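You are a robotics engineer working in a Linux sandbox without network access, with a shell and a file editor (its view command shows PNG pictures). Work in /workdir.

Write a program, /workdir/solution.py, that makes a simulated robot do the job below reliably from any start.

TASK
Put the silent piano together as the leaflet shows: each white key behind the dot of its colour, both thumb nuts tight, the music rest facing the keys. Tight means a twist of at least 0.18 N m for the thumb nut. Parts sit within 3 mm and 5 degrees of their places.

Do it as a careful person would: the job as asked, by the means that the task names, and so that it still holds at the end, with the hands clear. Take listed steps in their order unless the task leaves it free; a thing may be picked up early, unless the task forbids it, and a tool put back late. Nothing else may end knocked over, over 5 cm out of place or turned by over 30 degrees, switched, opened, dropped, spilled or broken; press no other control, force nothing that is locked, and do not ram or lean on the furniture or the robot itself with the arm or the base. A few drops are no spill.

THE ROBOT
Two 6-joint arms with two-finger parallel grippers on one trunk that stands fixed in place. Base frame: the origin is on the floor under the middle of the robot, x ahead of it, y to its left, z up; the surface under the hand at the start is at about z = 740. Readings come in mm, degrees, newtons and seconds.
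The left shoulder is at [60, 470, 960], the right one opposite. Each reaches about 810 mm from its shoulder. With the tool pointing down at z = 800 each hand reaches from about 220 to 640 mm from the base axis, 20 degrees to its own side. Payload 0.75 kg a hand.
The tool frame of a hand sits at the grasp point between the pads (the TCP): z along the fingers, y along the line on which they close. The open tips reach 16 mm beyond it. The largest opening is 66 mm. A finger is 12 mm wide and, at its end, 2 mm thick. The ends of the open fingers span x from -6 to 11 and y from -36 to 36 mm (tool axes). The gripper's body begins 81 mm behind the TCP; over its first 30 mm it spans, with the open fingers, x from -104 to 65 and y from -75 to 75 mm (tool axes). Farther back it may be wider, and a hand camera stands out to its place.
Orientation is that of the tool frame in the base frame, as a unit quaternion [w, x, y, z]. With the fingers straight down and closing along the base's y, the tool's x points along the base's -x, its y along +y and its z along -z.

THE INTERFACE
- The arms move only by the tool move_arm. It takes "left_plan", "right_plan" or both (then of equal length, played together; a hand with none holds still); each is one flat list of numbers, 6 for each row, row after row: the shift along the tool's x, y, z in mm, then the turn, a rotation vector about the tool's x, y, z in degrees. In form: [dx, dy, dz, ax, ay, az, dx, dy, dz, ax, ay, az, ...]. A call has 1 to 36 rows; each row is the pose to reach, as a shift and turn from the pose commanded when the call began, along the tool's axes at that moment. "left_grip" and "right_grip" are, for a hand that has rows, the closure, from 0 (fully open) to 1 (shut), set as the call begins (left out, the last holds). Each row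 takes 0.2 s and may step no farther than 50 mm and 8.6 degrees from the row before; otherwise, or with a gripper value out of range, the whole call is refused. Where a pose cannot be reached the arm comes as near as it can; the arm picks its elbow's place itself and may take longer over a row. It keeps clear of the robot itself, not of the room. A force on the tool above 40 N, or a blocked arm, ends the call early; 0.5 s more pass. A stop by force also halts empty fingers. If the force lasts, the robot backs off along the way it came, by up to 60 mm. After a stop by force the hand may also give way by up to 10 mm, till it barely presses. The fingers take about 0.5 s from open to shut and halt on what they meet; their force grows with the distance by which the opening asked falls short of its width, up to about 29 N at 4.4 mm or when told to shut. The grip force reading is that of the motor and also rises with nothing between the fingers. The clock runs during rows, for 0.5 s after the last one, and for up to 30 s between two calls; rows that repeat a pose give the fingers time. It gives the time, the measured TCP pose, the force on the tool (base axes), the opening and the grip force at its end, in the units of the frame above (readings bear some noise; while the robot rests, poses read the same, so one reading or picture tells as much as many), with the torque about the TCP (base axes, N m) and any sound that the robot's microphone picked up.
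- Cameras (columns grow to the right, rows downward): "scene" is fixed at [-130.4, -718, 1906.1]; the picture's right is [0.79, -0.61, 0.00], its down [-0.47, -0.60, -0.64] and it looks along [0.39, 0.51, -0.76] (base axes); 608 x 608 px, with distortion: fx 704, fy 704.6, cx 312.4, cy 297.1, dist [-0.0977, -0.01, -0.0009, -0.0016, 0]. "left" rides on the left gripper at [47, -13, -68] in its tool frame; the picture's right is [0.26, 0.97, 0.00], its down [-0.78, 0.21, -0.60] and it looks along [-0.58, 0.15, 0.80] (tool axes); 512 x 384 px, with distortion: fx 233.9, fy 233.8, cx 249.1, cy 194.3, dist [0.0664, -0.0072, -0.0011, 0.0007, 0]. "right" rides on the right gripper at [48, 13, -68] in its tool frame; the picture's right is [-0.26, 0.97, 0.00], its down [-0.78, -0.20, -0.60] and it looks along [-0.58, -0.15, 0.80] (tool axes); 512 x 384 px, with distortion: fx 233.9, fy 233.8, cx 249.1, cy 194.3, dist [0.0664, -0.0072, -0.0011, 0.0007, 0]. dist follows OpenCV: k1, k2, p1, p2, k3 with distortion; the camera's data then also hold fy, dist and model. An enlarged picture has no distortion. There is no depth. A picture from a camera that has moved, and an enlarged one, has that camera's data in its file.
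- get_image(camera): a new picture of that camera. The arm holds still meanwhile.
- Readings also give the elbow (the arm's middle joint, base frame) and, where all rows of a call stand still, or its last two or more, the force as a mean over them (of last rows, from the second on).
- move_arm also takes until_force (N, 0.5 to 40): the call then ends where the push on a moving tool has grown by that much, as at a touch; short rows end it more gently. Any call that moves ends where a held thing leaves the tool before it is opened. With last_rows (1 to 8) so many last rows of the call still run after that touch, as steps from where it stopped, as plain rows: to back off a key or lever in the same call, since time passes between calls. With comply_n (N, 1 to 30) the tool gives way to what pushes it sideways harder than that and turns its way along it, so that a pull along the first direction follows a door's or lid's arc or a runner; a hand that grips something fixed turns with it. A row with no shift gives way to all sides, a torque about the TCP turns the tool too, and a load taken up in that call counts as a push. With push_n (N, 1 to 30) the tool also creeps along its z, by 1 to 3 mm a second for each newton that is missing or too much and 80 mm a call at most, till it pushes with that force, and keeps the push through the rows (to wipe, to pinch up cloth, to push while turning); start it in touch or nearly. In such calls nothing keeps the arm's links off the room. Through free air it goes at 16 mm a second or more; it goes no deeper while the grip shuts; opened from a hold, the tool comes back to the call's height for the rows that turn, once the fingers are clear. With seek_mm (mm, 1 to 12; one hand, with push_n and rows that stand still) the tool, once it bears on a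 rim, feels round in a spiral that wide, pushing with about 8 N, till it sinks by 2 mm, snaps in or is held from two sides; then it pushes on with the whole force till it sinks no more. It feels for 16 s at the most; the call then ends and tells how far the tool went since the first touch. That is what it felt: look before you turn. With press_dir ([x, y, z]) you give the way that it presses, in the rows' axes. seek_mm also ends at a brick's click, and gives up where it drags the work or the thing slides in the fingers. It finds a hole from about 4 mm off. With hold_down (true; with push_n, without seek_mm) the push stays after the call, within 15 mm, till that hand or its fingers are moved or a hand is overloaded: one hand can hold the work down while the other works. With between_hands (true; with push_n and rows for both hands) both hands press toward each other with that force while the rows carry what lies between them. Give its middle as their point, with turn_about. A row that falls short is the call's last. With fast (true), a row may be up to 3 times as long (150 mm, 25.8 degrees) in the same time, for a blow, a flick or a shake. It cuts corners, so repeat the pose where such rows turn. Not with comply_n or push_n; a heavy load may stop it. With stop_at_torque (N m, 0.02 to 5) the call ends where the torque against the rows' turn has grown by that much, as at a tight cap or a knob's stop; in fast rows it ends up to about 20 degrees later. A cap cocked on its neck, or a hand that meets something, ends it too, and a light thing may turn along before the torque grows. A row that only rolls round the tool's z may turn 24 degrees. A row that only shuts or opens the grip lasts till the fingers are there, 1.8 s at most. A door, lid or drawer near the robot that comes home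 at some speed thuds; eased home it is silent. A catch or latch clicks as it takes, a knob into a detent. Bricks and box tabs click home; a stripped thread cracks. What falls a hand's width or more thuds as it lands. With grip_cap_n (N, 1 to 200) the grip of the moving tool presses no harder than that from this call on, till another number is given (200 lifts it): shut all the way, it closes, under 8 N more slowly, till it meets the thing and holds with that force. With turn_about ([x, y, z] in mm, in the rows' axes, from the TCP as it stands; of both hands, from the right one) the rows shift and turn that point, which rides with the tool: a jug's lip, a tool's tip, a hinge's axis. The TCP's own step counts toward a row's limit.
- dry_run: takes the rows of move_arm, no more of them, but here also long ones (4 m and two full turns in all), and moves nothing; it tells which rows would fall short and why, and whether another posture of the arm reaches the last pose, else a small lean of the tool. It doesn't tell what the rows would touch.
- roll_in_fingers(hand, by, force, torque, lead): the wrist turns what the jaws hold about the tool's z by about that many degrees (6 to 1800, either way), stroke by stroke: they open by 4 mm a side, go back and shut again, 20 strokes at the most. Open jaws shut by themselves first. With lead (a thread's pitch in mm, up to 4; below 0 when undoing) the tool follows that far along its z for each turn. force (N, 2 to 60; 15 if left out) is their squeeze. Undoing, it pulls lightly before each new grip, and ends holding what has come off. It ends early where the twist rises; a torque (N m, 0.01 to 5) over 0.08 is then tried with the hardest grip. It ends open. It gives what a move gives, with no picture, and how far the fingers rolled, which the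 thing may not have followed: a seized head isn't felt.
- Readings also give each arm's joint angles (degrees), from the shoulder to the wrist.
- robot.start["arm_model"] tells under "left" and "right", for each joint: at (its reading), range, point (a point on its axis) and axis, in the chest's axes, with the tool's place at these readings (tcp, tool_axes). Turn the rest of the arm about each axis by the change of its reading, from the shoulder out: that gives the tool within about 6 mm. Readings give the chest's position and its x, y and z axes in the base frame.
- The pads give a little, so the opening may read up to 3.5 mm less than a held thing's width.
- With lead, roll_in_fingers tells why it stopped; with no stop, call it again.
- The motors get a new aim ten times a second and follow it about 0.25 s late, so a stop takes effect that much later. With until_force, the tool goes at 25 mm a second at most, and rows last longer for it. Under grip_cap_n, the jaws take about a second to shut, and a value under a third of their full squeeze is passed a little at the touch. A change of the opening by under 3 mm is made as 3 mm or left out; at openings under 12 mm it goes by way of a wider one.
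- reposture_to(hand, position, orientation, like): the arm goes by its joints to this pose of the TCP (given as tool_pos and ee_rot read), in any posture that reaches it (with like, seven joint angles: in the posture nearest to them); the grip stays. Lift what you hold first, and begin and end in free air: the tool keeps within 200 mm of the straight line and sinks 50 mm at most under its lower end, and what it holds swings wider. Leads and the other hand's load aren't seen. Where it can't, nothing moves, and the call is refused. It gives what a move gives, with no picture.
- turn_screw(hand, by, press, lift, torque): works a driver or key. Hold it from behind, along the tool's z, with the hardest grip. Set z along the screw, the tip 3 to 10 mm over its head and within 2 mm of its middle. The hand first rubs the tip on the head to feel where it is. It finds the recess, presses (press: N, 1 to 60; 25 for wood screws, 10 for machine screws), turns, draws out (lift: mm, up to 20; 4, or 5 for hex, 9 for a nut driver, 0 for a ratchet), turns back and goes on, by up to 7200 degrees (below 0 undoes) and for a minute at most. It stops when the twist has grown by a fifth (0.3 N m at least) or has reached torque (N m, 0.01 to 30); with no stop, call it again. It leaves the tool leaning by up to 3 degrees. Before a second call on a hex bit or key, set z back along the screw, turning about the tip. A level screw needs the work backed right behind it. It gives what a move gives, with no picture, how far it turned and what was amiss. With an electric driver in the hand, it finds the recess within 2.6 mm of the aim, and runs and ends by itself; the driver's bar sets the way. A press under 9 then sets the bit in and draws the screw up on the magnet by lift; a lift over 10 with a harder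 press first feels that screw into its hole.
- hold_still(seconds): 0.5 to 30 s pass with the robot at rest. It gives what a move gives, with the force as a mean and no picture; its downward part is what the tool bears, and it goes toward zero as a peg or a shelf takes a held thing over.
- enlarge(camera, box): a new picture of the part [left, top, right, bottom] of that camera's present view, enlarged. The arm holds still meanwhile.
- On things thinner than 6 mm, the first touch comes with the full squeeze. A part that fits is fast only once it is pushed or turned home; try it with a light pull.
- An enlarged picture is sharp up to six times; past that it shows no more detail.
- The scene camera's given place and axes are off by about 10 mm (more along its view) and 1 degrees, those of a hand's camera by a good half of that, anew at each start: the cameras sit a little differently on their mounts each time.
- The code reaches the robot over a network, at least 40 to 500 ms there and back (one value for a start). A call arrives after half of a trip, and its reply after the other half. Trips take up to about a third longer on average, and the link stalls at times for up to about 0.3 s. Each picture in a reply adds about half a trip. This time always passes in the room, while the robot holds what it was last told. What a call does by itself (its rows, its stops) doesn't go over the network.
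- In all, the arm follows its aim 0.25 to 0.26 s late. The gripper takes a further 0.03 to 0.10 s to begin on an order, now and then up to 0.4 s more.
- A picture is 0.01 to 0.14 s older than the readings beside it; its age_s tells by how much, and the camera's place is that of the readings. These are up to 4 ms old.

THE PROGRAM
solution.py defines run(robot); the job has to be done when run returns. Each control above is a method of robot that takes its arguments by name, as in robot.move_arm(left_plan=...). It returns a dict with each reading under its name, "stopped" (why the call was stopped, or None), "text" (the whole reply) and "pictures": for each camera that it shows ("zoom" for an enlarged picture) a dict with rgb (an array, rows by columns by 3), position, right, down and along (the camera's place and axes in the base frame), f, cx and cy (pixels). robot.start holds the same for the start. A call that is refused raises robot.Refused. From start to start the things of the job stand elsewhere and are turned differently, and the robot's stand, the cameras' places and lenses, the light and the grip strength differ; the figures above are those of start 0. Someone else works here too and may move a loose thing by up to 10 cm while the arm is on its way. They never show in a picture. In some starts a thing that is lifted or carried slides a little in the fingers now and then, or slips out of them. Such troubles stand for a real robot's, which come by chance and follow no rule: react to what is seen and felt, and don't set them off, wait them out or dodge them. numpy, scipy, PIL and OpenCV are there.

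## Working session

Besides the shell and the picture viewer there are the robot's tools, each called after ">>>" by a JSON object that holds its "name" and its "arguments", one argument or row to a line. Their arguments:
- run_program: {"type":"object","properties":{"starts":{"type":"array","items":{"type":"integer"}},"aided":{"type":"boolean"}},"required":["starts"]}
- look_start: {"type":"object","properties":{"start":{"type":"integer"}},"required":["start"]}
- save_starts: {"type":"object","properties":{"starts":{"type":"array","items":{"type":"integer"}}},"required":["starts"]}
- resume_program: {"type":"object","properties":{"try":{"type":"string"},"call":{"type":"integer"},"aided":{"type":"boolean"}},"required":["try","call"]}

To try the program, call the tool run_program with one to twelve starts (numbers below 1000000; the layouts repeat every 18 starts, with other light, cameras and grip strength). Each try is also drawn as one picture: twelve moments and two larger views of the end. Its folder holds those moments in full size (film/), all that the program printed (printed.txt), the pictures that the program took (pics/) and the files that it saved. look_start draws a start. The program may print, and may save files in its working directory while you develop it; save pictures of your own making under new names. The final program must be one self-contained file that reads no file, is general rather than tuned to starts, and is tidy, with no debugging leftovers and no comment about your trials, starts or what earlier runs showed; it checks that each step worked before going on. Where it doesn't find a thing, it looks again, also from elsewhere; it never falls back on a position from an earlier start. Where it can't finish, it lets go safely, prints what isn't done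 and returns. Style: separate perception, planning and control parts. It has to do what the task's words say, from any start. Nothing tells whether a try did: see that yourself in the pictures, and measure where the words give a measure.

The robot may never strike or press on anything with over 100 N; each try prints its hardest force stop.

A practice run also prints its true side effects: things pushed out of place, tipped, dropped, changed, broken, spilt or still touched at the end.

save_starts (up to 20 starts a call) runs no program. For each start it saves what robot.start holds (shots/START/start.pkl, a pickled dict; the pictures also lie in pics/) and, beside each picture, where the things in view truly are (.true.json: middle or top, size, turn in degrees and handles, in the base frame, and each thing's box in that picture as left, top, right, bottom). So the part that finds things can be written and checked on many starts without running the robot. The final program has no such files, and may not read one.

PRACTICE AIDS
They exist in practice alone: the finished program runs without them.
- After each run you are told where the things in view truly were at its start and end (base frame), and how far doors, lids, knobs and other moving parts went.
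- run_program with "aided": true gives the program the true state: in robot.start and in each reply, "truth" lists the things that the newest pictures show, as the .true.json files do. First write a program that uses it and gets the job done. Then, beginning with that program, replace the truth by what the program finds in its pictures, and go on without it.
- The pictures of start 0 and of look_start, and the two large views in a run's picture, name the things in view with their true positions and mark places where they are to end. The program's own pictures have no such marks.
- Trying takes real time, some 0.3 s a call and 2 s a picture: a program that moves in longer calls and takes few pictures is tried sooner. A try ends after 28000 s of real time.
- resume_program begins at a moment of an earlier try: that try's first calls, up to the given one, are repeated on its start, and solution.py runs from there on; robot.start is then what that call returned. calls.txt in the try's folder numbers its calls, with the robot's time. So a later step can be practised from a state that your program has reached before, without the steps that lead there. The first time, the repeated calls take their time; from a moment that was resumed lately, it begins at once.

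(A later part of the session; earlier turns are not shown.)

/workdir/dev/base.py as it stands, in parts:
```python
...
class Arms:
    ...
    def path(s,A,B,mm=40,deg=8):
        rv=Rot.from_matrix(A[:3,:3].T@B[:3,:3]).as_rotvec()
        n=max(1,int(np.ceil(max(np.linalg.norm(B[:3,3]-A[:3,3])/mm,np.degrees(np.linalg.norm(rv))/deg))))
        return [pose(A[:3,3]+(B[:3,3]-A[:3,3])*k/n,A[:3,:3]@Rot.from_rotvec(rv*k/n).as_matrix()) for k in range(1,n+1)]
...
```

>>> {"name": "run_program", "arguments": {
  "starts": [54,55,56,57,58,59,60,61,62,63,64,65],
  "aided": false
}}

```text
start 54: the program ran to its end; ended at 1261 s after 694 calls; force stops 0; side effects: none; picture: runs/019_start54/film.png
truly, at the start (base frame, mm): key bed middle [433.0, 51.0, 772.0], turned -84.0 degrees; red dot key middle [433.0, 425.0, 747.0], turned -89.0 degrees; black key middle [450.0, -223.0, 753.0], turned -89.0 degrees; orange dot key middle [418.0, 217.0, 747.0], turned -90.0 degrees; black key middle [537.0, -269.0, 753.0], turned -90.0 degrees; yellow dot key middle [418.0, 327.0, 747.0], turned -90.0 degrees; green dot key middle [460.0, -166.0, 747.0], turned -90.0 degrees; black key middle [459.0, -314.0, 753.0], turned -93.0 degrees; teal dot key middle [488.0, 553.0, 747.0], turned -123.0 degrees; black key middle [442.0, -347.0, 753.0], turned -90.0 degrees; blue dot key middle [438.0, -119.0, 747.0], turned -93.0 degrees; black key middle [472.0, -431.0, 753.0], turned -108.0 degrees; purple dot key middle [459.0, 374.0, 747.0], turned -89.0 degrees; pink dot key middle [469.0, 272.0, 747.0], turned -86.0 degrees; key rail middle [228.0, 420.0, 752.0], turned 82.0 degrees; music rest middle [284.0, -289.0, 782.0], turned -117.0 degrees
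truly, at the end (base frame, mm): key bed middle [407.0, 47.0, 772.0], turned -84.0 degrees; red dot key middle [407.0, 129.0, 771.0], turned -84.0 degrees; black key middle [432.0, 122.0, 777.0], turned -84.0 degrees; orange dot key middle [409.0, 105.0, 771.0], turned -84.0 degrees; black key middle [445.0, 0.0, 777.0], turned -84.0 degrees; yellow dot key middle [412.0, 82.0, 771.0], turned -84.0 degrees; green dot key middle [414.0, 59.0, 771.0], turned -84.0 degrees; black key middle [436.0, 94.0, 777.0], turned -84.0 degrees; teal dot key middle [417.0, 35.0, 771.0], turned -84.0 degrees; black key middle [440.0, 53.0, 777.0], turned -84.0 degrees; blue dot key middle [419.0, 12.0, 771.0], turned -84.0 degrees; black key middle [442.0, 26.0, 777.0], turned -84.0 degrees; purple dot key middle [422.0, -11.0, 771.0], turned -84.0 degrees; pink dot key middle [424.0, -34.0, 771.0], turned -84.0 degrees; key rail middle [450.0, 52.0, 796.0], turned -84.0 degrees; music rest middle [452.0, 52.0, 840.0], turned -84.0 degrees
Setback: the teal key isn't where it was.
Setback: the right arm was stopped in row 3 (right hand): the held thing left the tool; the commanded pose is now the measured one.
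Setback: the black key isn't where it was.
Setback: the black key didn't go over its pins.
A thumb nut takes 0.40 N m.
A thumb nut takes 0.45 N m.
The piano is put together.

start 55: the program ran to its end; ended at 1557 s after 708 calls; force stops 0; side effects: none; picture: runs/019_start55/film.png
truly, at the start (base frame, mm): key bed middle [519.0, -164.0, 772.0], turned -91.0 degrees; red dot key middle [517.0, 227.0, 747.0], turned -94.0 degrees; black key middle [576.0, -418.0, 753.0], turned -87.0 degrees; orange dot key middle [533.0, 9.0, 747.0], turned -87.0 degrees; black key middle [569.0, -462.0, 753.0], turned -91.0 degrees; yellow dot key middle [563.0, 117.0, 747.0], turned -92.0 degrees; green dot key middle [575.0, -363.0, 747.0], turned -95.0 degrees; black key middle [518.0, -497.0, 753.0], turned -87.0 degrees; teal dot key middle [578.0, 314.0, 747.0], turned -84.0 degrees; black key middle [569.0, -539.0, 753.0], turned -92.0 degrees; blue dot key middle [518.0, -315.0, 747.0], turned -90.0 degrees; black key middle [554.0, -600.0, 753.0], turned -82.0 degrees; purple dot key middle [534.0, 169.0, 747.0], turned -94.0 degrees; pink dot key middle [501.0, 60.0, 747.0], turned -93.0 degrees; key rail middle [322.0, 37.0, 752.0], turned -95.0 degrees; music rest middle [355.0, -501.0, 782.0], turned -60.0 degrees
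truly, at the end (base frame, mm): key bed middle [499.0, -166.0, 772.0], turned -90.0 degrees; red dot key middle [508.0, -84.0, 771.0], turned -90.0 degrees; black key middle [532.0, -216.0, 777.0], turned -90.0 degrees; orange dot key middle [508.0, -108.0, 771.0], turned -90.0 degrees; black key middle [532.0, -190.0, 777.0], turned -90.0 degrees; yellow dot key middle [508.0, -131.0, 771.0], turned -90.0 degrees; green dot key middle [508.0, -154.0, 771.0], turned -90.0 degrees; black key middle [532.0, -93.0, 777.0], turned -90.0 degrees; teal dot key middle [507.0, -178.0, 771.0], turned -90.0 degrees; black key middle [532.0, -122.0, 777.0], turned -90.0 degrees; blue dot key middle [507.0, -202.0, 771.0], turned -90.0 degrees; black key middle [532.0, -163.0, 777.0], turned -90.0 degrees; purple dot key middle [507.0, -225.0, 771.0], turned -90.0 degrees; pink dot key middle [507.0, -249.0, 771.0], turned -90.0 degrees; key rail middle [542.0, -166.0, 796.0], turned -90.0 degrees; music rest middle [544.0, -165.0, 840.0], turned -90.0 degrees
Setback: the left arm was stopped in row 12 (left hand): the held thing left the tool; the commanded pose is now the measured one.
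Setback: the right arm was stopped in row 7 (right hand): the held thing left the tool; the commanded pose is now the measured one.
A thumb nut takes 0.35 N m.
A thumb nut takes 0.40 N m.
The piano is put together.

start 56: the program ran to its end; ended at 1298 s after 703 calls; force stops 0; side effects: none; picture: runs/019_start56/film.png
truly, at the start (base frame, mm): key bed middle [487.0, 9.0, 772.0], turned -89.0 degrees; red dot key middle [554.0, 398.0, 747.0], turned -101.0 degrees; black key middle [542.0, -268.0, 753.0], turned -90.0 degrees; orange dot key middle [575.0, 178.0, 747.0], turned -92.0 degrees; black key middle [543.0, -312.0, 753.0], turned -90.0 degrees; yellow dot key middle [516.0, 285.0, 747.0], turned -89.0 degrees; green dot key middle [515.0, -229.0, 747.0], turned -87.0 degrees; black key middle [543.0, -349.0, 753.0], turned -95.0 degrees; teal dot key middle [445.0, 540.0, 747.0], turned 96.0 degrees; black key middle [486.0, -402.0, 753.0], turned -96.0 degrees; blue dot key middle [532.0, -150.0, 747.0], turned -93.0 degrees; black key middle [577.0, -469.0, 753.0], turned -96.0 degrees; purple dot key middle [509.0, 330.0, 747.0], turned -90.0 degrees; pink dot key middle [629.0, 230.0, 747.0], turned -89.0 degrees; key rail middle [340.0, 302.0, 752.0], turned -93.0 degrees; music rest middle [334.0, -343.0, 782.0], turned -81.0 degrees
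truly, at the end (base frame, mm): key bed middle [461.0, 8.0, 772.0], turned -85.0 degrees; red dot key middle [463.0, 91.0, 771.0], turned -85.0 degrees; black key middle [498.0, -39.0, 777.0], turned -85.0 degrees; orange dot key middle [465.0, 67.0, 771.0], turned -85.0 degrees; black key middle [496.0, -13.0, 777.0], turned -85.0 degrees; yellow dot key middle [467.0, 44.0, 771.0], turned -85.0 degrees; green dot key middle [469.0, 20.0, 771.0], turned -85.0 degrees; black key middle [488.0, 83.0, 777.0], turned -85.0 degrees; teal dot key middle [471.0, -3.0, 771.0], turned -85.0 degrees; black key middle [494.0, 14.0, 777.0], turned -85.0 degrees; blue dot key middle [473.0, -26.0, 771.0], turned -85.0 degrees; black key middle [490.0, 56.0, 777.0], turned -85.0 degrees; purple dot key middle [475.0, -50.0, 771.0], turned -85.0 degrees; pink dot key middle [476.0, -73.0, 771.0], turned -85.0 degrees; key rail middle [503.0, 11.0, 796.0], turned 95.0 degrees; music rest middle [506.0, 12.0, 840.0], turned -85.0 degrees
Setback: the left arm can't reach that far.
A thumb nut takes 0.53 N m.
A thumb nut takes 0.37 N m.
The piano is put together.

start 57: the program ran to its end; ended at 1288 s after 700 calls; force stops 0; side effects: none; picture: runs/019_start57/film.png
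truly, at the start (base frame, mm): key bed middle [365.0, -41.0, 772.0], turned -86.0 degrees; red dot key middle [434.0, 327.0, 747.0], turned -88.0 degrees; black key middle [379.0, -326.0, 753.0], turned -89.0 degrees; orange dot key middle [408.0, 136.0, 747.0], turned -90.0 degrees; black key middle [445.0, -373.0, 753.0], turned -89.0 degrees; yellow dot key middle [430.0, 236.0, 747.0], turned -91.0 degrees; green dot key middle [435.0, -276.0, 747.0], turned -88.0 degrees; black key middle [422.0, -405.0, 753.0], turned -88.0 degrees; teal dot key middle [541.0, 385.0, 747.0], turned -97.0 degrees; black key middle [455.0, -446.0, 753.0], turned -91.0 degrees; blue dot key middle [427.0, -222.0, 747.0], turned -91.0 degrees; black key middle [567.0, -491.0, 753.0], turned -94.0 degrees; purple dot key middle [418.0, 281.0, 747.0], turned -90.0 degrees; pink dot key middle [426.0, 179.0, 747.0], turned -90.0 degrees; key rail middle [242.0, 233.0, 752.0], turned -94.0 degrees; music rest middle [257.0, -447.0, 782.0], turned -75.0 degrees
truly, at the end (base frame, mm): key bed middle [360.0, -45.0, 772.0], turned -85.0 degrees; red dot key middle [361.0, 38.0, 771.0], turned -85.0 degrees; black key middle [393.0, -39.0, 777.0], turned -85.0 degrees; orange dot key middle [364.0, 14.0, 771.0], turned -85.0 degrees; black key middle [389.0, 3.0, 777.0], turned -85.0 degrees; yellow dot key middle [366.0, -9.0, 771.0], turned -85.0 degrees; green dot key middle [368.0, -32.0, 771.0], turned -85.0 degrees; black key middle [397.0, -92.0, 777.0], turned -85.0 degrees; teal dot key middle [370.0, -56.0, 771.0], turned -85.0 degrees; black key middle [395.0, -65.0, 777.0], turned -85.0 degrees; blue dot key middle [372.0, -79.0, 771.0], turned -85.0 degrees; black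 key middle [387.0, 30.0, 777.0], turned -85.0 degrees; purple dot key middle [374.0, -103.0, 771.0], turned -85.0 degrees; pink dot key middle [376.0, -126.0, 771.0], turned -85.0 degrees; key rail middle [402.0, -42.0, 796.0], turned 95.0 degrees; music rest middle [405.0, -41.0, 840.0], turned -85.0 degrees
Setback: the left arm was stopped in row 3 (left hand): the held thing left the tool; the commanded pose is now the measured one.
Setback: the black key didn't go over its pins.
Setback: the key rail or its neighbour has moved.
Setback: the key rail or its neighbour has moved.
A thumb nut takes 0.35 N m.
A thumb nut takes 0.32 N m.
The piano is put together.

start 58: the program ran to its end; ended at 1413 s after 690 calls; force stops 0; side effects: none; picture: runs/019_start58/film.png
truly, at the start (base frame, mm): key bed middle [512.0, -149.0, 772.0], turned -86.0 degrees; red dot key middle [528.0, 262.0, 747.0], turned -90.0 degrees; black key middle [528.0, -423.0, 753.0], turned -95.0 degrees; orange dot key middle [518.0, 17.0, 747.0], turned -90.0 degrees; black key middle [498.0, -469.0, 753.0], turned -91.0 degrees; yellow dot key middle [513.0, 137.0, 747.0], turned -93.0 degrees; green dot key middle [492.0, -364.0, 747.0], turned -87.0 degrees; black key middle [532.0, -508.0, 753.0], turned -91.0 degrees; teal dot key middle [591.0, 333.0, 747.0], turned 79.0 degrees; black key middle [537.0, -551.0, 753.0], turned -92.0 degrees; blue dot key middle [518.0, -315.0, 747.0], turned -90.0 degrees; black key middle [622.0, -624.0, 753.0], turned -66.0 degrees; purple dot key middle [518.0, 181.0, 747.0], turned -90.0 degrees; pink dot key middle [535.0, 71.0, 747.0], turned -95.0 degrees; key rail middle [349.0, 197.0, 752.0], turned -95.0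 degrees; music rest middle [374.0, -576.0, 782.0], turned -72.0 degrees
truly, at the end (base frame, mm): key bed middle [493.0, -153.0, 772.0], turned -87.0 degrees; red dot key middle [497.0, -70.0, 771.0], turned -86.0 degrees; black key middle [526.0, -147.0, 777.0], turned -86.0 degrees; orange dot key middle [499.0, -94.0, 771.0], turned -86.0 degrees; black key middle [529.0, -201.0, 777.0], turned -87.0 degrees; yellow dot key middle [500.0, -117.0, 771.0], turned -86.0 degrees; green dot key middle [501.0, -140.0, 771.0], turned -87.0 degrees; black key middle [522.0, -78.0, 777.0], turned -87.0 degrees; teal dot key middle [503.0, -164.0, 771.0], turned -87.0 degrees; black key middle [528.0, -174.0, 777.0], turned -87.0 degrees; blue dot key middle [504.0, -187.0, 771.0], turned -87.0 degrees; black key middle [524.0, -106.0, 777.0], turned -86.0 degrees; purple dot key middle [505.0, -211.0, 771.0], turned -87.0 degrees; pink dot key middle [507.0, -235.0, 771.0], turned -87.0 degrees; key rail middle [535.0, -149.0, 796.0], turned -86.0 degrees; music rest middle [537.0, -149.0, 840.0], turned -87.0 degrees
Setback: the red key isn't on its pins.
Setback: the red key isn't on its pins.
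Setback: the red key or its neighbour has moved.
Setback: the red key isn't where it was.
Setback: the red key or its neighbour has moved.
A thumb nut takes 0.37 N m.
A thumb nut takes 0.48 N m.
The piano is put together.

start 59: the program ran to its end; ended at 1781 s after 832 calls; force stops 0; side effects: none; picture: runs/019_start59/film.png
truly, at the start (base frame, mm): key bed middle [495.0, -91.0, 772.0], turned -93.0 degrees; red dot key middle [523.0, 276.0, 747.0], turned -89.0 degrees; black key middle [605.0, -375.0, 753.0], turned -93.0 degrees; orange dot key middle [518.0, 67.0, 747.0], turned -90.0 degrees; black key middle [573.0, -411.0, 753.0], turned -92.0 degrees; yellow dot key middle [543.0, 175.0, 747.0], turned -86.0 degrees; green dot key middle [558.0, -320.0, 747.0], turned -91.0 degrees; black key middle [561.0, -463.0, 753.0], turned -89.0 degrees; teal dot key middle [677.0, 339.0, 747.0], turned -97.0 degrees; black key middle [566.0, -494.0, 753.0], turned -90.0 degrees; blue dot key middle [503.0, -250.0, 747.0], turned -90.0 degrees; black key middle [505.0, -561.0, 753.0], turned -108.0 degrees; purple dot key middle [518.0, 231.0, 747.0], turned -90.0 degrees; pink dot key middle [450.0, 120.0, 747.0], turned -86.0 degrees; key rail middle [342.0, 290.0, 752.0], turned 79.0 degrees; music rest middle [333.0, -448.0, 782.0], turned -95.0 degrees
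truly, at the end (base frame, mm): key bed middle [470.0, -96.0, 772.0], turned -90.0 degrees; red dot key middle [479.0, -14.0, 771.0], turned -91.0 degrees; black key middle [503.0, -120.0, 777.0], turned -90.0 degrees; orange dot key middle [478.0, -38.0, 771.0], turned -91.0 degrees; black key middle [502.0, -147.0, 777.0], turned -90.0 degrees; yellow dot key middle [478.0, -61.0, 771.0], turned -91.0 degrees; green dot key middle [478.0, -85.0, 771.0], turned -91.0 degrees; black key middle [503.0, -52.0, 777.0], turned -90.0 degrees; teal dot key middle [478.0, -108.0, 771.0], turned -91.0 degrees; black key middle [503.0, -93.0, 777.0], turned -90.0 degrees; blue dot key middle [478.0, -132.0, 771.0], turned -91.0 degrees; black key middle [503.0, -24.0, 777.0], turned -90.0 degrees; purple dot key middle [478.0, -155.0, 771.0], turned -91.0 degrees; pink dot key middle [478.0, -179.0, 771.0], turned -91.0 degrees; key rail middle [512.0, -96.0, 796.0], turned -90.0 degrees; music rest middle [514.0, -96.0, 840.0], turned -90.0 degrees
Setback: the right arm was stopped in row 3 (right hand): the held thing left the tool; the commanded pose is now the measured one.
Setback: the right arm was stopped in row 3 (right hand): the held thing left the tool; the commanded pose is now the measured one.
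Setback: the black key didn't go over its pins.
Setback: the black key didn't go over its pins.
Setback: the black key didn't go over its pins.
Setback: the black key didn't go over its pins.
Setback: the black key didn't go over its pins.
A thumb nut takes 0.40 N m.
Setback: the right arm was stopped in row 8 (right hand): the held thing left the tool; the commanded pose is now the measured one.
Setback: the thumb nut or its neighbour has moved.
A thumb nut takes 0.43 N m.
The piano is put together.

start 60: the program ran to its end; ended at 1261 s after 637 calls; force stops 0; side effects: none; picture: runs/019_start60/film.png
truly, at the start (base frame, mm): key bed middle [361.0, 49.0, 772.0], turned 85.0 degrees; red dot key middle [439.0, 434.0, 747.0], turned -88.0 degrees; black key middle [447.0, -215.0, 753.0], turned -89.0 degrees; orange dot key middle [418.0, 217.0, 747.0], turned -90.0 degrees; black key middle [444.0, -260.0, 753.0], turned -97.0 degrees; yellow dot key middle [475.0, 322.0, 747.0], turned 92.0 degrees; green dot key middle [396.0, -179.0, 747.0], turned -91.0 degrees; black key middle [435.0, -308.0, 753.0], turned -95.0 degrees; teal dot key middle [413.0, 525.0, 747.0], turned -99.0 degrees; black key middle [419.0, -349.0, 753.0], turned -91.0 degrees; blue dot key middle [436.0, -131.0, 747.0], turned -87.0 degrees; black key middle [447.0, -407.0, 753.0], turned -77.0 degrees; purple dot key middle [412.0, 378.0, 747.0], turned -87.0 degrees; pink dot key middle [391.0, 266.0, 747.0], turned -85.0 degrees; key rail middle [255.0, 476.0, 752.0], turned 90.0 degrees; music rest middle [220.0, -331.0, 782.0], turned -87.0 degrees
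truly, at the end (base frame, mm): key bed middle [334.0, 46.0, 772.0], turned 82.0 degrees; red dot key middle [315.0, -35.0, 771.0], turned 82.0 degrees; black key middle [292.0, -22.0, 777.0], turned 82.0 degrees; orange dot key middle [318.0, -11.0, 771.0], turned 82.0 degrees; black key middle [296.0, 6.0, 777.0], turned 83.0 degrees; yellow dot key middle [321.0, 12.0, 771.0], turned 82.0 degrees; green dot key middle [324.0, 35.0, 771.0], turned 82.0 degrees; black key middle [301.0, 47.0, 777.0], turned 82.0 degrees; teal dot key middle [327.0, 58.0, 771.0], turned 82.0 degrees; black key middle [304.0, 74.0, 777.0], turned 83.0 degrees; blue dot key middle [330.0, 82.0, 771.0], turned 82.0 degrees; black key middle [308.0, 100.0, 777.0], turned 83.0 degrees; purple dot key middle [334.0, 105.0, 771.0], turned 82.0 degrees; pink dot key middle [337.0, 128.0, 771.0], turned 82.0 degrees; key rail middle [292.0, 52.0, 796.0], turned -98.0 degrees; music rest middle [290.0, 52.0, 840.0], turned 83.0 degrees
Setback: the left arm was stopped in row 3 (left hand): the held thing left the tool; the commanded pose is now the measured one.
A thumb nut takes 0.48 N m.
Setback: the thumb nut didn't go on its stud.
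A thumb nut takes 0.48 N m.
The piano is put together.

start 61: the program ran to its end; ended at 1591 s after 650 calls; force stops 0; side effects: none; picture: runs/019_start61/film.png
truly, at the start (base frame, mm): key bed middle [533.0, 51.0, 772.0], turned -87.0 degrees; red dot key middle [453.0, 428.0, 747.0], turned -92.0 degrees; black key middle [543.0, -227.0, 753.0], turned -93.0 degrees; orange dot key middle [507.0, 213.0, 747.0], turned -90.0 degrees; black key middle [583.0, -268.0, 753.0], turned -91.0 degrees; yellow dot key middle [534.0, 310.0, 747.0], turned -94.0 degrees; green dot key middle [518.0, -175.0, 747.0], turned -90.0 degrees; black key middle [565.0, -306.0, 753.0], turned -86.0 degrees; teal dot key middle [484.0, 579.0, 747.0], turned 145.0 degrees; black key middle [542.0, -347.0, 753.0], turned -90.0 degrees; blue dot key middle [567.0, -119.0, 747.0], turned -89.0 degrees; black key middle [572.0, -415.0, 753.0], turned -101.0 degrees; purple dot key middle [524.0, 372.0, 747.0], turned -85.0 degrees; pink dot key middle [569.0, 259.0, 747.0], turned -89.0 degrees; key rail middle [353.0, 219.0, 752.0], turned -89.0 degrees; music rest middle [395.0, -277.0, 782.0], turned -80.0 degrees
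truly, at the end (base frame, mm): key bed middle [533.0, 51.0, 772.0], turned -87.0 degrees; red dot key middle [538.0, 134.0, 771.0], turned -87.0 degrees; black key middle [563.0, 125.0, 777.0], turned -87.0 degrees; orange dot key middle [538.0, 110.0, 771.0], turned -87.0 degrees; black key middle [564.0, 97.0, 777.0], turned -87.0 degrees; yellow dot key middle [540.0, 87.0, 771.0], turned -87.0 degrees; green dot key middle [541.0, 63.0, 771.0], turned -88.0 degrees; black key middle [611.0, -228.0, 753.0], turned -111.0 degrees; teal dot key middle [542.0, 39.0, 771.0], turned -87.0 degrees; black key middle [553.0, 291.0, 746.0], turned -9.0 degrees; blue dot key middle [543.0, 16.0, 771.0], turned -87.0 degrees; black key middle [569.0, 2.0, 777.0], turned -87.0 degrees; purple dot key middle [544.0, -7.0, 771.0], turned -87.0 degrees; pink dot key middle [545.0, -31.0, 771.0], turned -87.0 degrees; key rail middle [353.0, 219.0, 752.0], turned -89.0 degrees; music rest middle [324.0, -282.0, 744.0], turned -87.0 degrees
Setback: the red key isn't where it was.
Setback: the right arm was stopped in row 3 (right hand): the held thing left the tool; the commanded pose is now the measured one.
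Setback: the black key didn't go over its pins.
Setback: the black key doesn't lie as it was put down.
Setback: the black key or its neighbour has moved.
Setback: the right arm was stopped in row 5 (right hand): the held thing left the tool; the commanded pose is now the measured one.
Setback: the black key didn't go over its pins.
Setback: the black key didn't go over its pins.
Setback: the black key didn't go over its pins.
Setback: the black key doesn't lie as it was put down.
Setback: the black key or its neighbour has moved.
Setback: the black key didn't go over its pins.
Setback: the black key didn't go over its pins.
Setback: the black key doesn't lie as it was put down.
Setback: the black key isn't where it was.
Setback: the black key didn't go over its pins.
Setback: the black key doesn't lie as it was put down.
Setback: the black key or its neighbour has moved.
Setback: the black key or its neighbour has moved.
Setback: the black key doesn't come over its pins.
Setback: the black key didn't go over its pins.
Setback: the black key doesn't lie as it was put down.
Setback: the black key didn't go over its pins.
Setback: the black key didn't go over its pins.
Stopped: the black key didn't go over its pins. Not fitted: 2 x black key, 1 x key rail, 2 x thumb nut, 1 x music rest.

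start 62: the program ran to its end; ended at 1022 s after 444 calls; force stops 0; side effects: kb key6 is still touched; picture: runs/019_start62/film.png
truly, at the start (base frame, mm): key bed middle [462.0, -92.0, 772.0], turned -91.0 degrees; red dot key middle [547.0, 294.0, 747.0], turned -86.0 degrees; black key middle [495.0, -373.0, 753.0], turned -96.0 degrees; orange dot key middle [484.0, 66.0, 747.0], turned -87.0 degrees; black key middle [503.0, -417.0, 753.0], turned -92.0 degrees; yellow dot key middle [460.0, 184.0, 747.0], turned -91.0 degrees; green dot key middle [492.0, -324.0, 747.0], turned -92.0 degrees; black key middle [507.0, -452.0, 753.0], turned -92.0 degrees; teal dot key middle [453.0, 436.0, 747.0], turned 47.0 degrees; black key middle [522.0, -489.0, 753.0], turned -88.0 degrees; blue dot key middle [475.0, -253.0, 747.0], turned -85.0 degrees; black key middle [564.0, -575.0, 753.0], turned -97.0 degrees; purple dot key middle [504.0, 237.0, 747.0], turned -89.0 degrees; pink dot key middle [469.0, 125.0, 747.0], turned -86.0 degrees; key rail middle [264.0, 235.0, 752.0], turned -90.0 degrees; music rest middle [305.0, -514.0, 782.0], turned -108.0 degrees
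truly, at the end (base frame, mm): key bed middle [462.0, -91.0, 772.0], turned -91.0 degrees; red dot key middle [472.0, -9.0, 771.0], turned -91.0 degrees; black key middle [494.0, -116.0, 777.0], turned -91.0 degrees; orange dot key middle [471.0, -33.0, 771.0], turned -91.0 degrees; black key middle [495.0, -89.0, 777.0], turned -91.0 degrees; yellow dot key middle [471.0, -56.0, 771.0], turned -91.0 degrees; green dot key middle [471.0, -80.0, 771.0], turned -91.0 degrees; black key middle [499.0, -458.0, 797.0], turned -93.0 degrees; teal dot key middle [470.0, -103.0, 771.0], turned -91.0 degrees; black key middle [522.0, -489.0, 753.0], turned -88.0 degrees; blue dot key middle [470.0, -127.0, 771.0], turned -91.0 degrees; black key middle [564.0, -575.0, 753.0], turned -97.0 degrees; purple dot key middle [469.0, -150.0, 771.0], turned -91.0 degrees; pink dot key middle [469.0, -174.0, 771.0], turned -91.0 degrees; key rail middle [264.0, 235.0, 752.0], turned -90.0 degrees; music rest middle [305.0, -514.0, 782.0], turned -108.0 degrees
Setback: the left arm was stopped in row 5 (left hand): the held thing left the tool; the commanded pose is now the measured one.
Setback: the yellow key isn't where it was.
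Setback: the left arm was stopped in row 10 (left hand): the held thing left the tool; the commanded pose is now the measured one.
Setback: the teal key didn't go over its pins.
Setback: the teal key didn't go over its pins.
Setback: the teal key didn't go over its pins.
Setback: the teal key doesn't lie as it was put down.
Setback: the teal key or its neighbour has moved.
Setback: the teal key didn't go over its pins.
Setback: the right arm was stopped in row 5 (right hand): the held thing left the tool; the commanded pose is now the measured one.
Setback: the black key or its neighbour has moved.
Setback: no free way for the right arm.
Setback: no free way for the right arm.
Setback: no free way for the right arm.
Setback: no free way for the right arm.
Setback: no free way for the right arm.
Setback: no free way for the right arm.
Setback: no free way for the right arm.
Stopped: no free way for the right arm. Not fitted: 3 x black key, 1 x key rail, 2 x thumb nut, 1 x music rest.

start 63: the program ran to its end; ended at 1384 s after 694 calls; force stops 0; side effects: none; picture: runs/019_start63/film.png
truly, at the start (base frame, mm): key bed middle [532.0, -149.0, 772.0], turned -87.0 degrees; red dot key middle [514.0, 239.0, 747.0], turned -90.0 degrees; black key middle [552.0, -424.0, 753.0], turned -92.0 degrees; orange dot key middle [444.0, 32.0, 747.0], turned -84.0 degrees; black key middle [536.0, -464.0, 753.0], turned -90.0 degrees; yellow dot key middle [518.0, 127.0, 747.0], turned -90.0 degrees; green dot key middle [509.0, -380.0, 747.0], turned -93.0 degrees; black key middle [531.0, -513.0, 753.0], turned -87.0 degrees; teal dot key middle [509.0, 324.0, 747.0], turned -67.0 degrees; black key middle [519.0, -561.0, 753.0], turned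 -90.0 degrees; blue dot key middle [602.0, -324.0, 747.0], turned -95.0 degrees; black key middle [446.0, -613.0, 753.0], turned -98.0 degrees; purple dot key middle [563.0, 169.0, 747.0], turned -90.0 degrees; pink dot key middle [560.0, 86.0, 747.0], turned -89.0 degrees; key rail middle [343.0, 198.0, 752.0], turned -86.0 degrees; music rest middle [355.0, -489.0, 782.0], turned -96.0 degrees
truly, at the end (base frame, mm): key bed middle [510.0, -150.0, 772.0], turned -88.0 degrees; red dot key middle [515.0, -68.0, 771.0], turned -88.0 degrees; black key middle [543.0, -145.0, 777.0], turned -88.0 degrees; orange dot key middle [517.0, -91.0, 771.0], turned -88.0 degrees; black key middle [540.0, -76.0, 777.0], turned -88.0 degrees; yellow dot key middle [518.0, -115.0, 771.0], turned -88.0 degrees; green dot key middle [519.0, -138.0, 771.0], turned -88.0 degrees; black key middle [542.0, -104.0, 777.0], turned -87.0 degrees; teal dot key middle [520.0, -162.0, 771.0], turned -88.0 degrees; black key middle [545.0, -172.0, 777.0], turned -88.0 degrees; blue dot key middle [521.0, -185.0, 771.0], turned -88.0 degrees; black key middle [546.0, -199.0, 777.0], turned -88.0 degrees; purple dot key middle [521.0, -208.0, 771.0], turned -88.0 degrees; pink dot key middle [522.0, -232.0, 771.0], turned -88.0 degrees; key rail middle [553.0, -149.0, 796.0], turned -88.0 degrees; music rest middle [555.0, -149.0, 840.0], turned -88.0 degrees
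Setback: the orange key didn't go over its pins.
Setback: the orange key didn't go over its pins.
A thumb nut takes 0.38 N m.
A thumb nut takes 0.34 N m.
The piano is put together.

start 64: the program ran to its end; ended at 1158 s after 672 calls; force stops 0; side effects: none; picture: runs/019_start64/film.png
truly, at the start (base frame, mm): key bed middle [402.0, -89.0, 772.0], turned -89.0 degrees; red dot key middle [447.0, 284.0, 747.0], turned -93.0 degrees; black key middle [478.0, -369.0, 753.0], turned -89.0 degrees; orange dot key middle [400.0, 68.0, 747.0], turned -93.0 degrees; black key middle [474.0, -411.0, 753.0], turned -90.0 degrees; yellow dot key middle [445.0, 182.0, 747.0], turned -93.0 degrees; green dot key middle [450.0, -324.0, 747.0], turned -94.0 degrees; black key middle [474.0, -453.0, 753.0], turned -95.0 degrees; teal dot key middle [443.0, 439.0, 747.0], turned 129.0 degrees; black key middle [443.0, -507.0, 753.0], turned -90.0 degrees; blue dot key middle [480.0, -253.0, 747.0], turned -87.0 degrees; black key middle [439.0, -555.0, 753.0], turned -99.0 degrees; purple dot key middle [418.0, 231.0, 747.0], turned -90.0 degrees; pink dot key middle [491.0, 124.0, 747.0], turned -94.0 degrees; key rail middle [224.0, 247.0, 752.0], turned -89.0 degrees; music rest middle [273.0, -464.0, 782.0], turned -109.0 degrees
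truly, at the end (base frame, mm): key bed middle [383.0, -92.0, 772.0], turned -89.0 degrees; red dot key middle [389.0, -10.0, 771.0], turned -89.0 degrees; black key middle [415.0, -47.0, 777.0], turned -88.0 degrees; orange dot key middle [390.0, -34.0, 771.0], turned -88.0 degrees; black key middle [416.0, -88.0, 777.0], turned -89.0 degrees; yellow dot key middle [390.0, -57.0, 771.0], turned -89.0 degrees; green dot key middle [391.0, -80.0, 771.0], turned -89.0 degrees; black key middle [417.0, -142.0, 777.0], turned -89.0 degrees; teal dot key middle [392.0, -104.0, 771.0], turned -89.0 degrees; black key middle [416.0, -115.0, 777.0], turned -89.0 degrees; blue dot key middle [393.0, -127.0, 771.0], turned -89.0 degrees; black key middle [414.0, -19.0, 777.0], turned -88.0 degrees; purple dot key middle [393.0, -151.0, 771.0], turned -89.0 degrees; pink dot key middle [393.0, -175.0, 771.0], turned -89.0 degrees; key rail middle [426.0, -92.0, 796.0], turned 92.0 degrees; music rest middle [428.0, -91.0, 840.0], turned -89.0 degrees
Setback: the left arm was stopped in row 3 (left hand): the held thing left the tool; the commanded pose is now the measured one.
Setback: the left arm was stopped in row 5 (left hand): the held thing left the tool; the commanded pose is now the measured one.
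A thumb nut takes 0.37 N m.
Setback: the key bed isn't where it was.
A thumb nut takes 0.34 N m.
The piano is put together.

start 65: the program ran to its end; ended at 1255 s after 671 calls; force stops 0; side effects: none; picture: runs/019_start65/film.png
truly, at the start (base frame, mm): key bed middle [361.0, -64.0, 772.0], turned -90.0 degrees; red dot key middle [436.0, 325.0, 747.0], turned -93.0 degrees; black key middle [432.0, -296.0, 753.0], turned -92.0 degrees; orange dot key middle [427.0, 90.0, 747.0], turned 88.0 degrees; black key middle [427.0, -349.0, 753.0], turned -102.0 degrees; yellow dot key middle [435.0, 231.0, 747.0], turned -90.0 degrees; green dot key middle [457.0, -259.0, 747.0], turned 90.0 degrees; black key middle [492.0, -404.0, 753.0], turned -90.0 degrees; teal dot key middle [329.0, 439.0, 747.0], turned -95.0 degrees; black key middle [422.0, -455.0, 753.0], turned -88.0 degrees; blue dot key middle [418.0, -215.0, 747.0], turned -90.0 degrees; black key middle [415.0, -541.0, 753.0], turned -84.0 degrees; purple dot key middle [418.0, 281.0, 747.0], turned -90.0 degrees; pink dot key middle [431.0, 159.0, 747.0], turned -92.0 degrees; key rail middle [248.0, 238.0, 752.0], turned -96.0 degrees; music rest middle [259.0, -443.0, 782.0], turned -100.0 degrees
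truly, at the end (base frame, mm): key bed middle [342.0, -71.0, 772.0], turned -87.0 degrees; red dot key middle [346.0, 12.0, 771.0], turned -87.0 degrees; black key middle [372.0, -24.0, 777.0], turned -87.0 degrees; orange dot key middle [347.0, -12.0, 771.0], turned -87.0 degrees; black key middle [375.0, -66.0, 777.0], turned -87.0 degrees; yellow dot key middle [349.0, -35.0, 771.0], turned -87.0 degrees; green dot key middle [350.0, -59.0, 771.0], turned -87.0 degrees; black key middle [371.0, 4.0, 777.0], turned -87.0 degrees; teal dot key middle [352.0, -82.0, 771.0], turned -87.0 degrees; black key middle [378.0, -119.0, 777.0], turned -87.0 degrees; blue dot key middle [353.0, -105.0, 771.0], turned -87.0 degrees; black key middle [377.0, -92.0, 777.0], turned -87.0 degrees; purple dot key middle [354.0, -129.0, 771.0], turned -87.0 degrees; pink dot key middle [355.0, -152.0, 771.0], turned -87.0 degrees; key rail middle [385.0, -69.0, 796.0], turned -86.0 degrees; music rest middle [387.0, -68.0, 840.0], turned -86.0 degrees
Setback: the key rail or its neighbour has moved.
Setback: the key rail or its neighbour has moved.
A thumb nut takes 0.36 N m.
A thumb nut takes 0.35 N m.
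The piano is put together.
```

```bash
cd /workdir; cp solution.py tmp/solution_019.py; sync; ls runs/019_start61 | head; ls runs/019_start61/pics | wc -l; ls runs/019_start61/pics | head -8; head -20 runs/019_start61/calls.txt | cut -c1-220; cat runs/019_start61/pics/005*.json
```

```text
calls.txt
film
film.png
pics
printed.txt
solution.py
398
000_left.json
000_left.png
000_right.json
000_right.png
000_scene.json
000_scene.png
003_zoom.json
003_zoom.png
1 3.2 s reposture_to
2 4.3 s move_arm
3 4.7 s enlarge
4 6.0 s reposture_to
5 7.3 s move_arm
6 7.7 s enlarge
7 12.3 s move_arm
8 18.3 s move_arm
9 21.9 s move_arm
10 22.4 s enlarge
11 32.4 s move_arm
12 36.6 s move_arm
13 37.1 s enlarge
14 43.3 s move_arm
15 43.7 s enlarge
16 48.5 s move_arm
17 49.0 s enlarge
18 57.7 s move_arm
19 60.0 s move_arm
20 60.4 s enlargecat: 'runs/019_start61/pics/005*.json': No such file or directory
```

View /workdir/runs/019_start61/film.png

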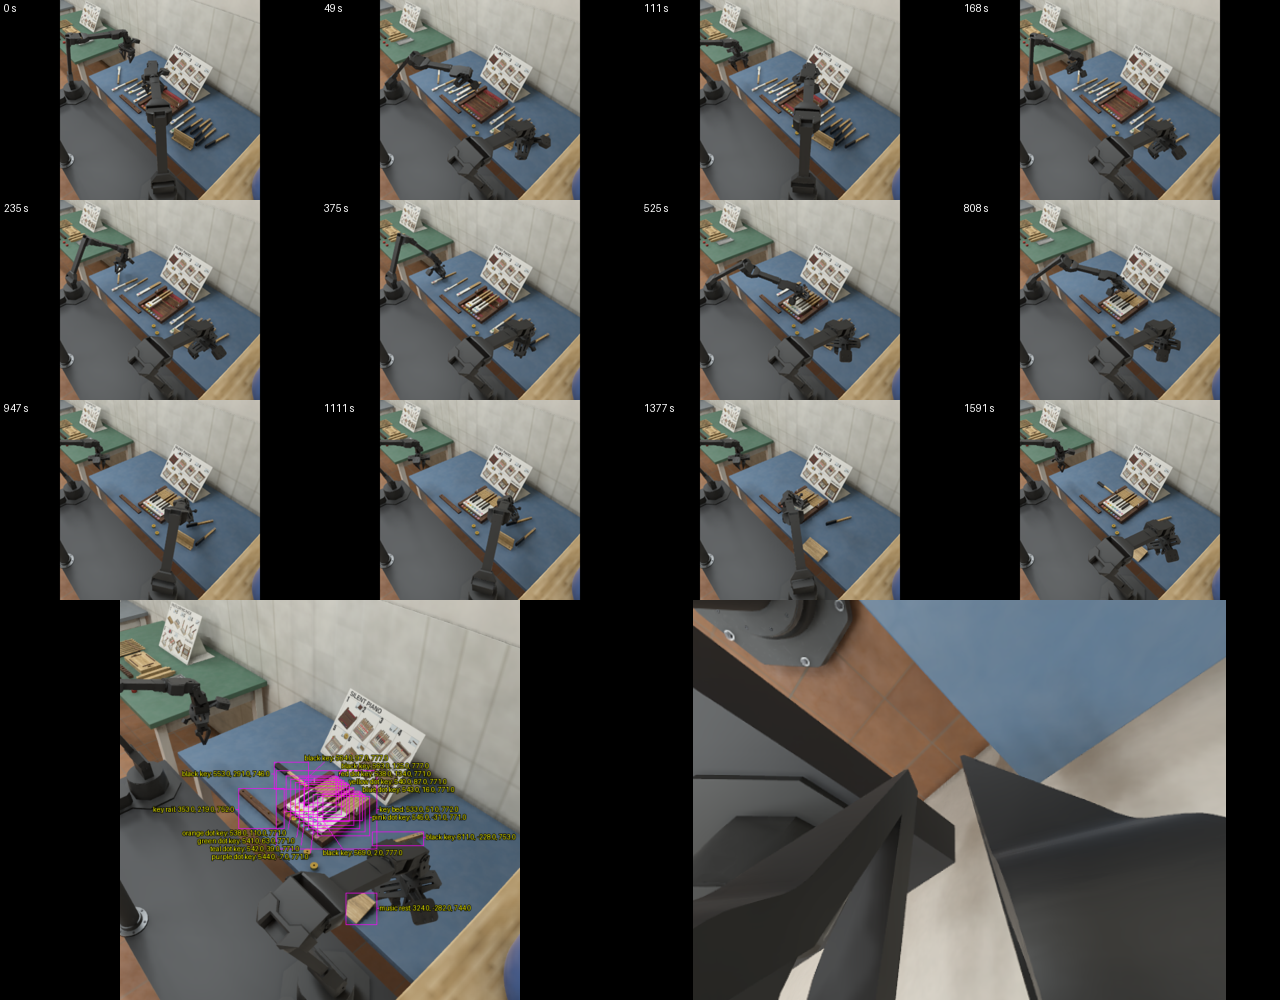

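```bash
cd /workdir; cat > tmp/mz.py <<'EOF'
import sys, os, cv2, numpy as np, glob
run=sys.argv[1]; lo,hi=int(sys.argv[2]),int(sys.argv[3]); w=int(sys.argv[4]) if len(sys.argv)>4 else 256
d=glob.glob('/workdir/runs/%s*'%run)[0] if not os.path.isdir('/workdir/runs/'+run) else '/workdir/runs/'+run
t={int(l.split()[0]):l.split()[1] for l in open(d+'/calls.txt') if l[0].isdigit()}
fs=sorted((int(os.path.basename(f).split('_')[0]),f) for f in glob.glob(d+'/pics/*_zoom.png'))
fs=[(n,f) for n,f in fs if lo<=n<=hi]
ims=[]
for n,f in fs:
    im=cv2.imread(f); im=cv2.resize(im,(w,int(w*im.shape[0]/im.shape[1])),interpolation=cv2.INTER_AREA)
    cv2.putText(im,'%d %ss'%(n,t.get(n)),(2,12),0,0.45,(0,255,255),1); ims.append(im)
c=max(1,1536//w)
while len(ims)%c: ims.append(ims[0]*0)
cv2.imwrite('/workdir/tmp/v.png',np.vstack([np.hstack(ims[i:i+c]) for i in range(0,len(ims),c)]))
print(len(fs))
EOF
cat runs/019_start61/pics/003_zoom.json; awk '$2>780 && $2<790' runs/019_start61/calls.txt | head -3;  awk '$2>1130 && $2<1140' runs/019_start61/calls.txt | head -3; python3 tmp/mz.py 019_start61 290 450 220
```

```text
{"position": [418.6, 356.9, 1080.5], "right": [-0.2551, 0.9668, 0.0098], "down": [0.7869, 0.2017, 0.5833], "along": [0.562, 0.1565, -0.8123], "f": 242.9, "cx": 253.5, "cy": 193.6, "age_s": 0.087}306 782.5 s move_arm
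307 784.0 s move_arm
308 785.6 s move_arm
463 1130.4 s enlarge
464 1134.1 s move_arm
465 1137.3 s move_arm
44
```

View /workdir/tmp/v.png

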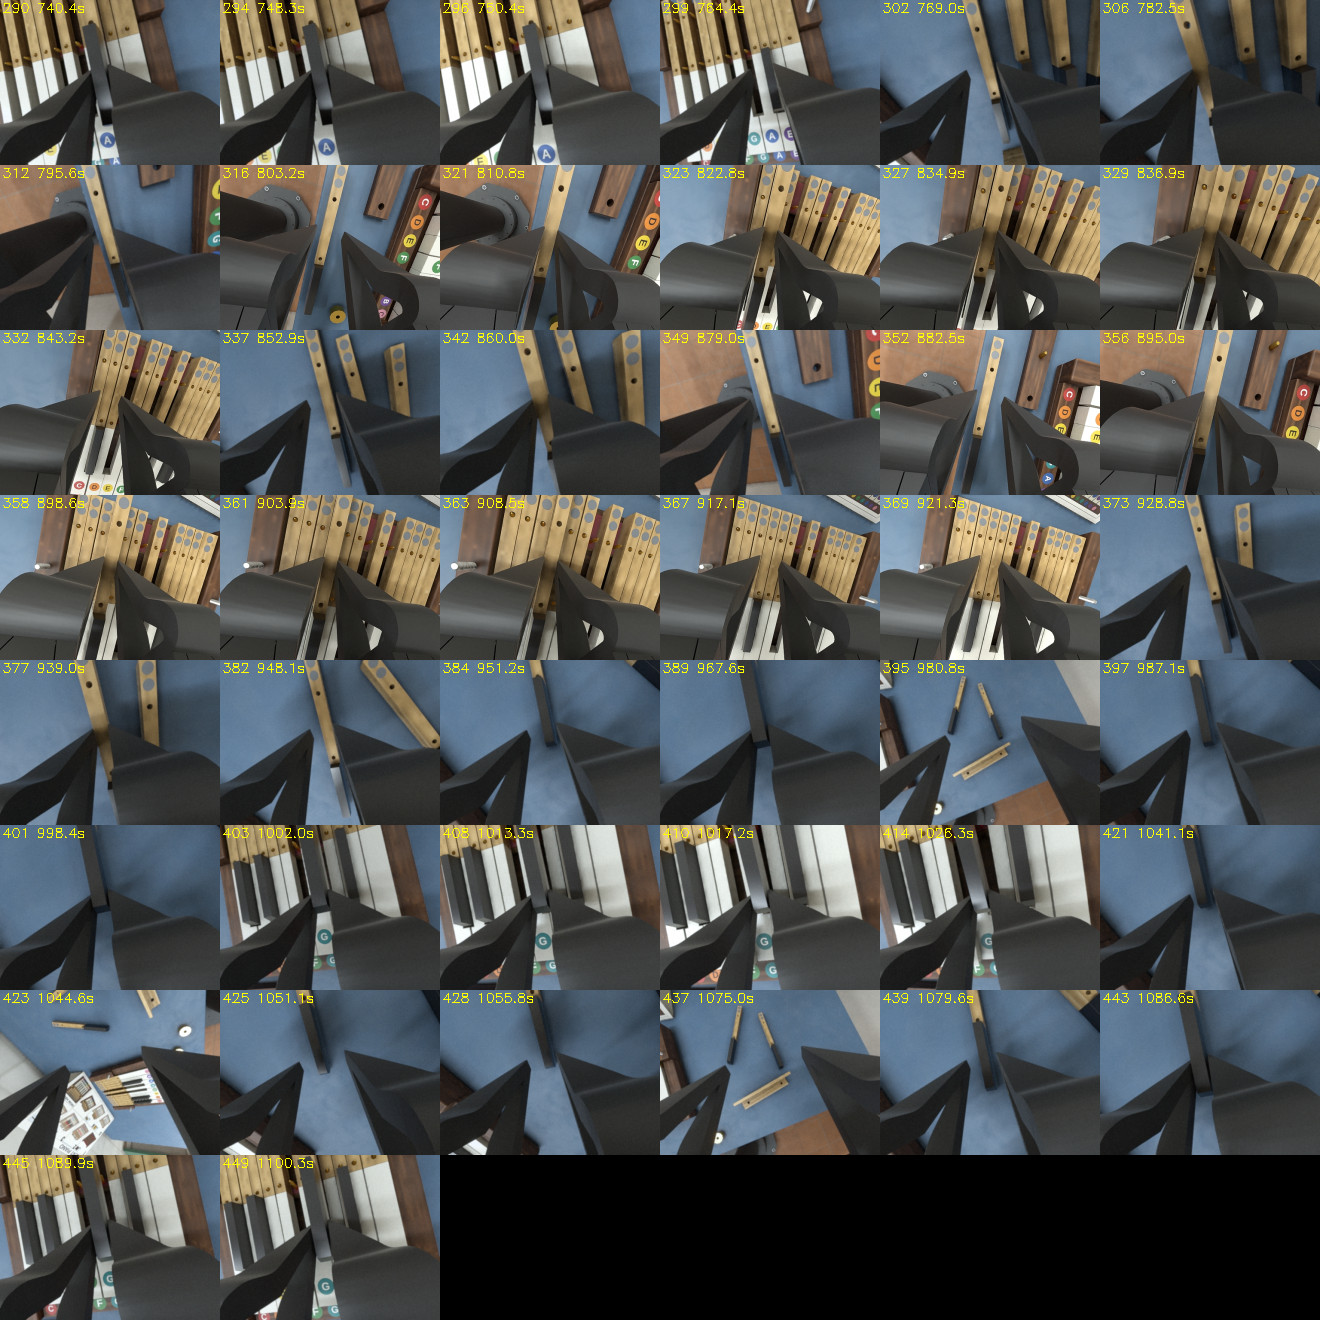

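```bash
cd /workdir; python3 tmp/mz.py 019_start61 450 650 192
```

```text
56
```

View /workdir/tmp/v.png

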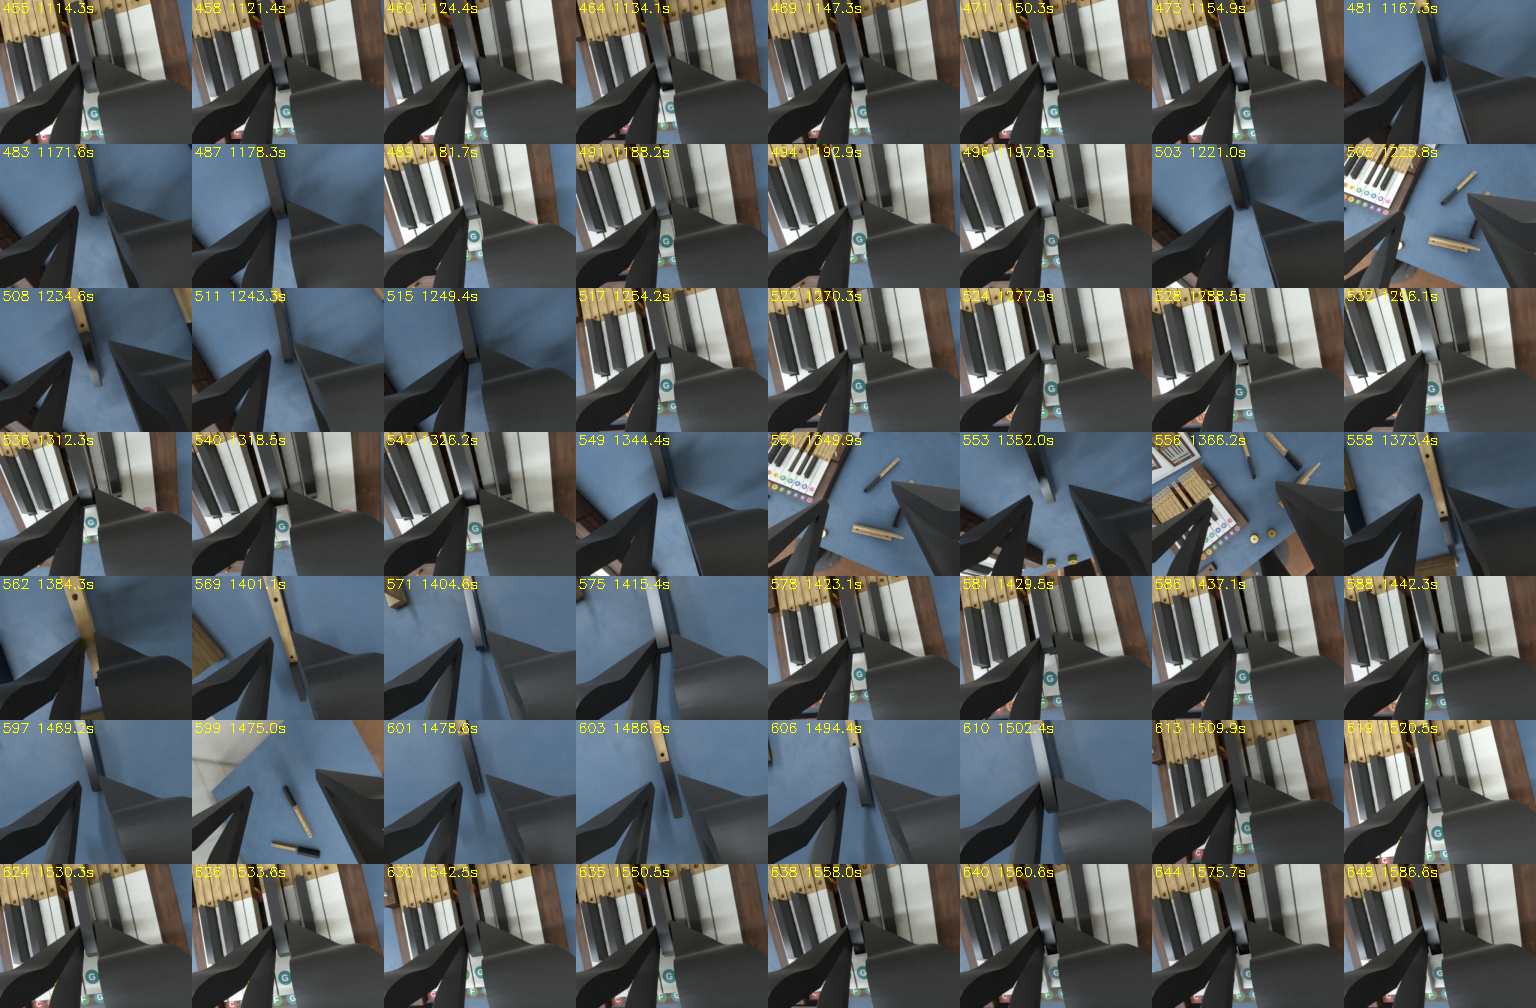

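```bash
cd /workdir; tail -32 runs/019_start62/calls.txt | tr '\n' ';'; python3 tmp/mz.py 019_start62 215 444 170
```

```text
413 962.4 s move_arm;414 964.3 s move_arm;415 964.6 s enlarge;416 967.9 s move_arm;417 969.2 s move_arm;418 970.6 s move_arm;419 970.9 s enlarge;420 973.5 s move_arm;421 974.6 s reposture_to;422 975.6 s move_arm;423 977.2 s move_arm;424 981.7 s move_arm;425 982.0 s enlarge;426 991.0 s move_arm;427 991.3 s enlarge;428 993.4 s move_arm;429 999.6 s move_arm;430 1001.4 s move_arm;431 1001.8 s enlarge;432 1005.1 s move_arm;433 1007.5 s move_arm;434 1008.8 s move_arm;435 1010.2 s move_arm;436 1010.5 s enlarge;437 1011.8 s move_arm;438 1013.4 s move_arm;439 1014.5 s move_arm;440 1015.6 s move_arm;441 1017.3 s move_arm;442 1018.8 s move_arm;443 1020.5 s move_arm;444 1022.1 s move_arm;64
```

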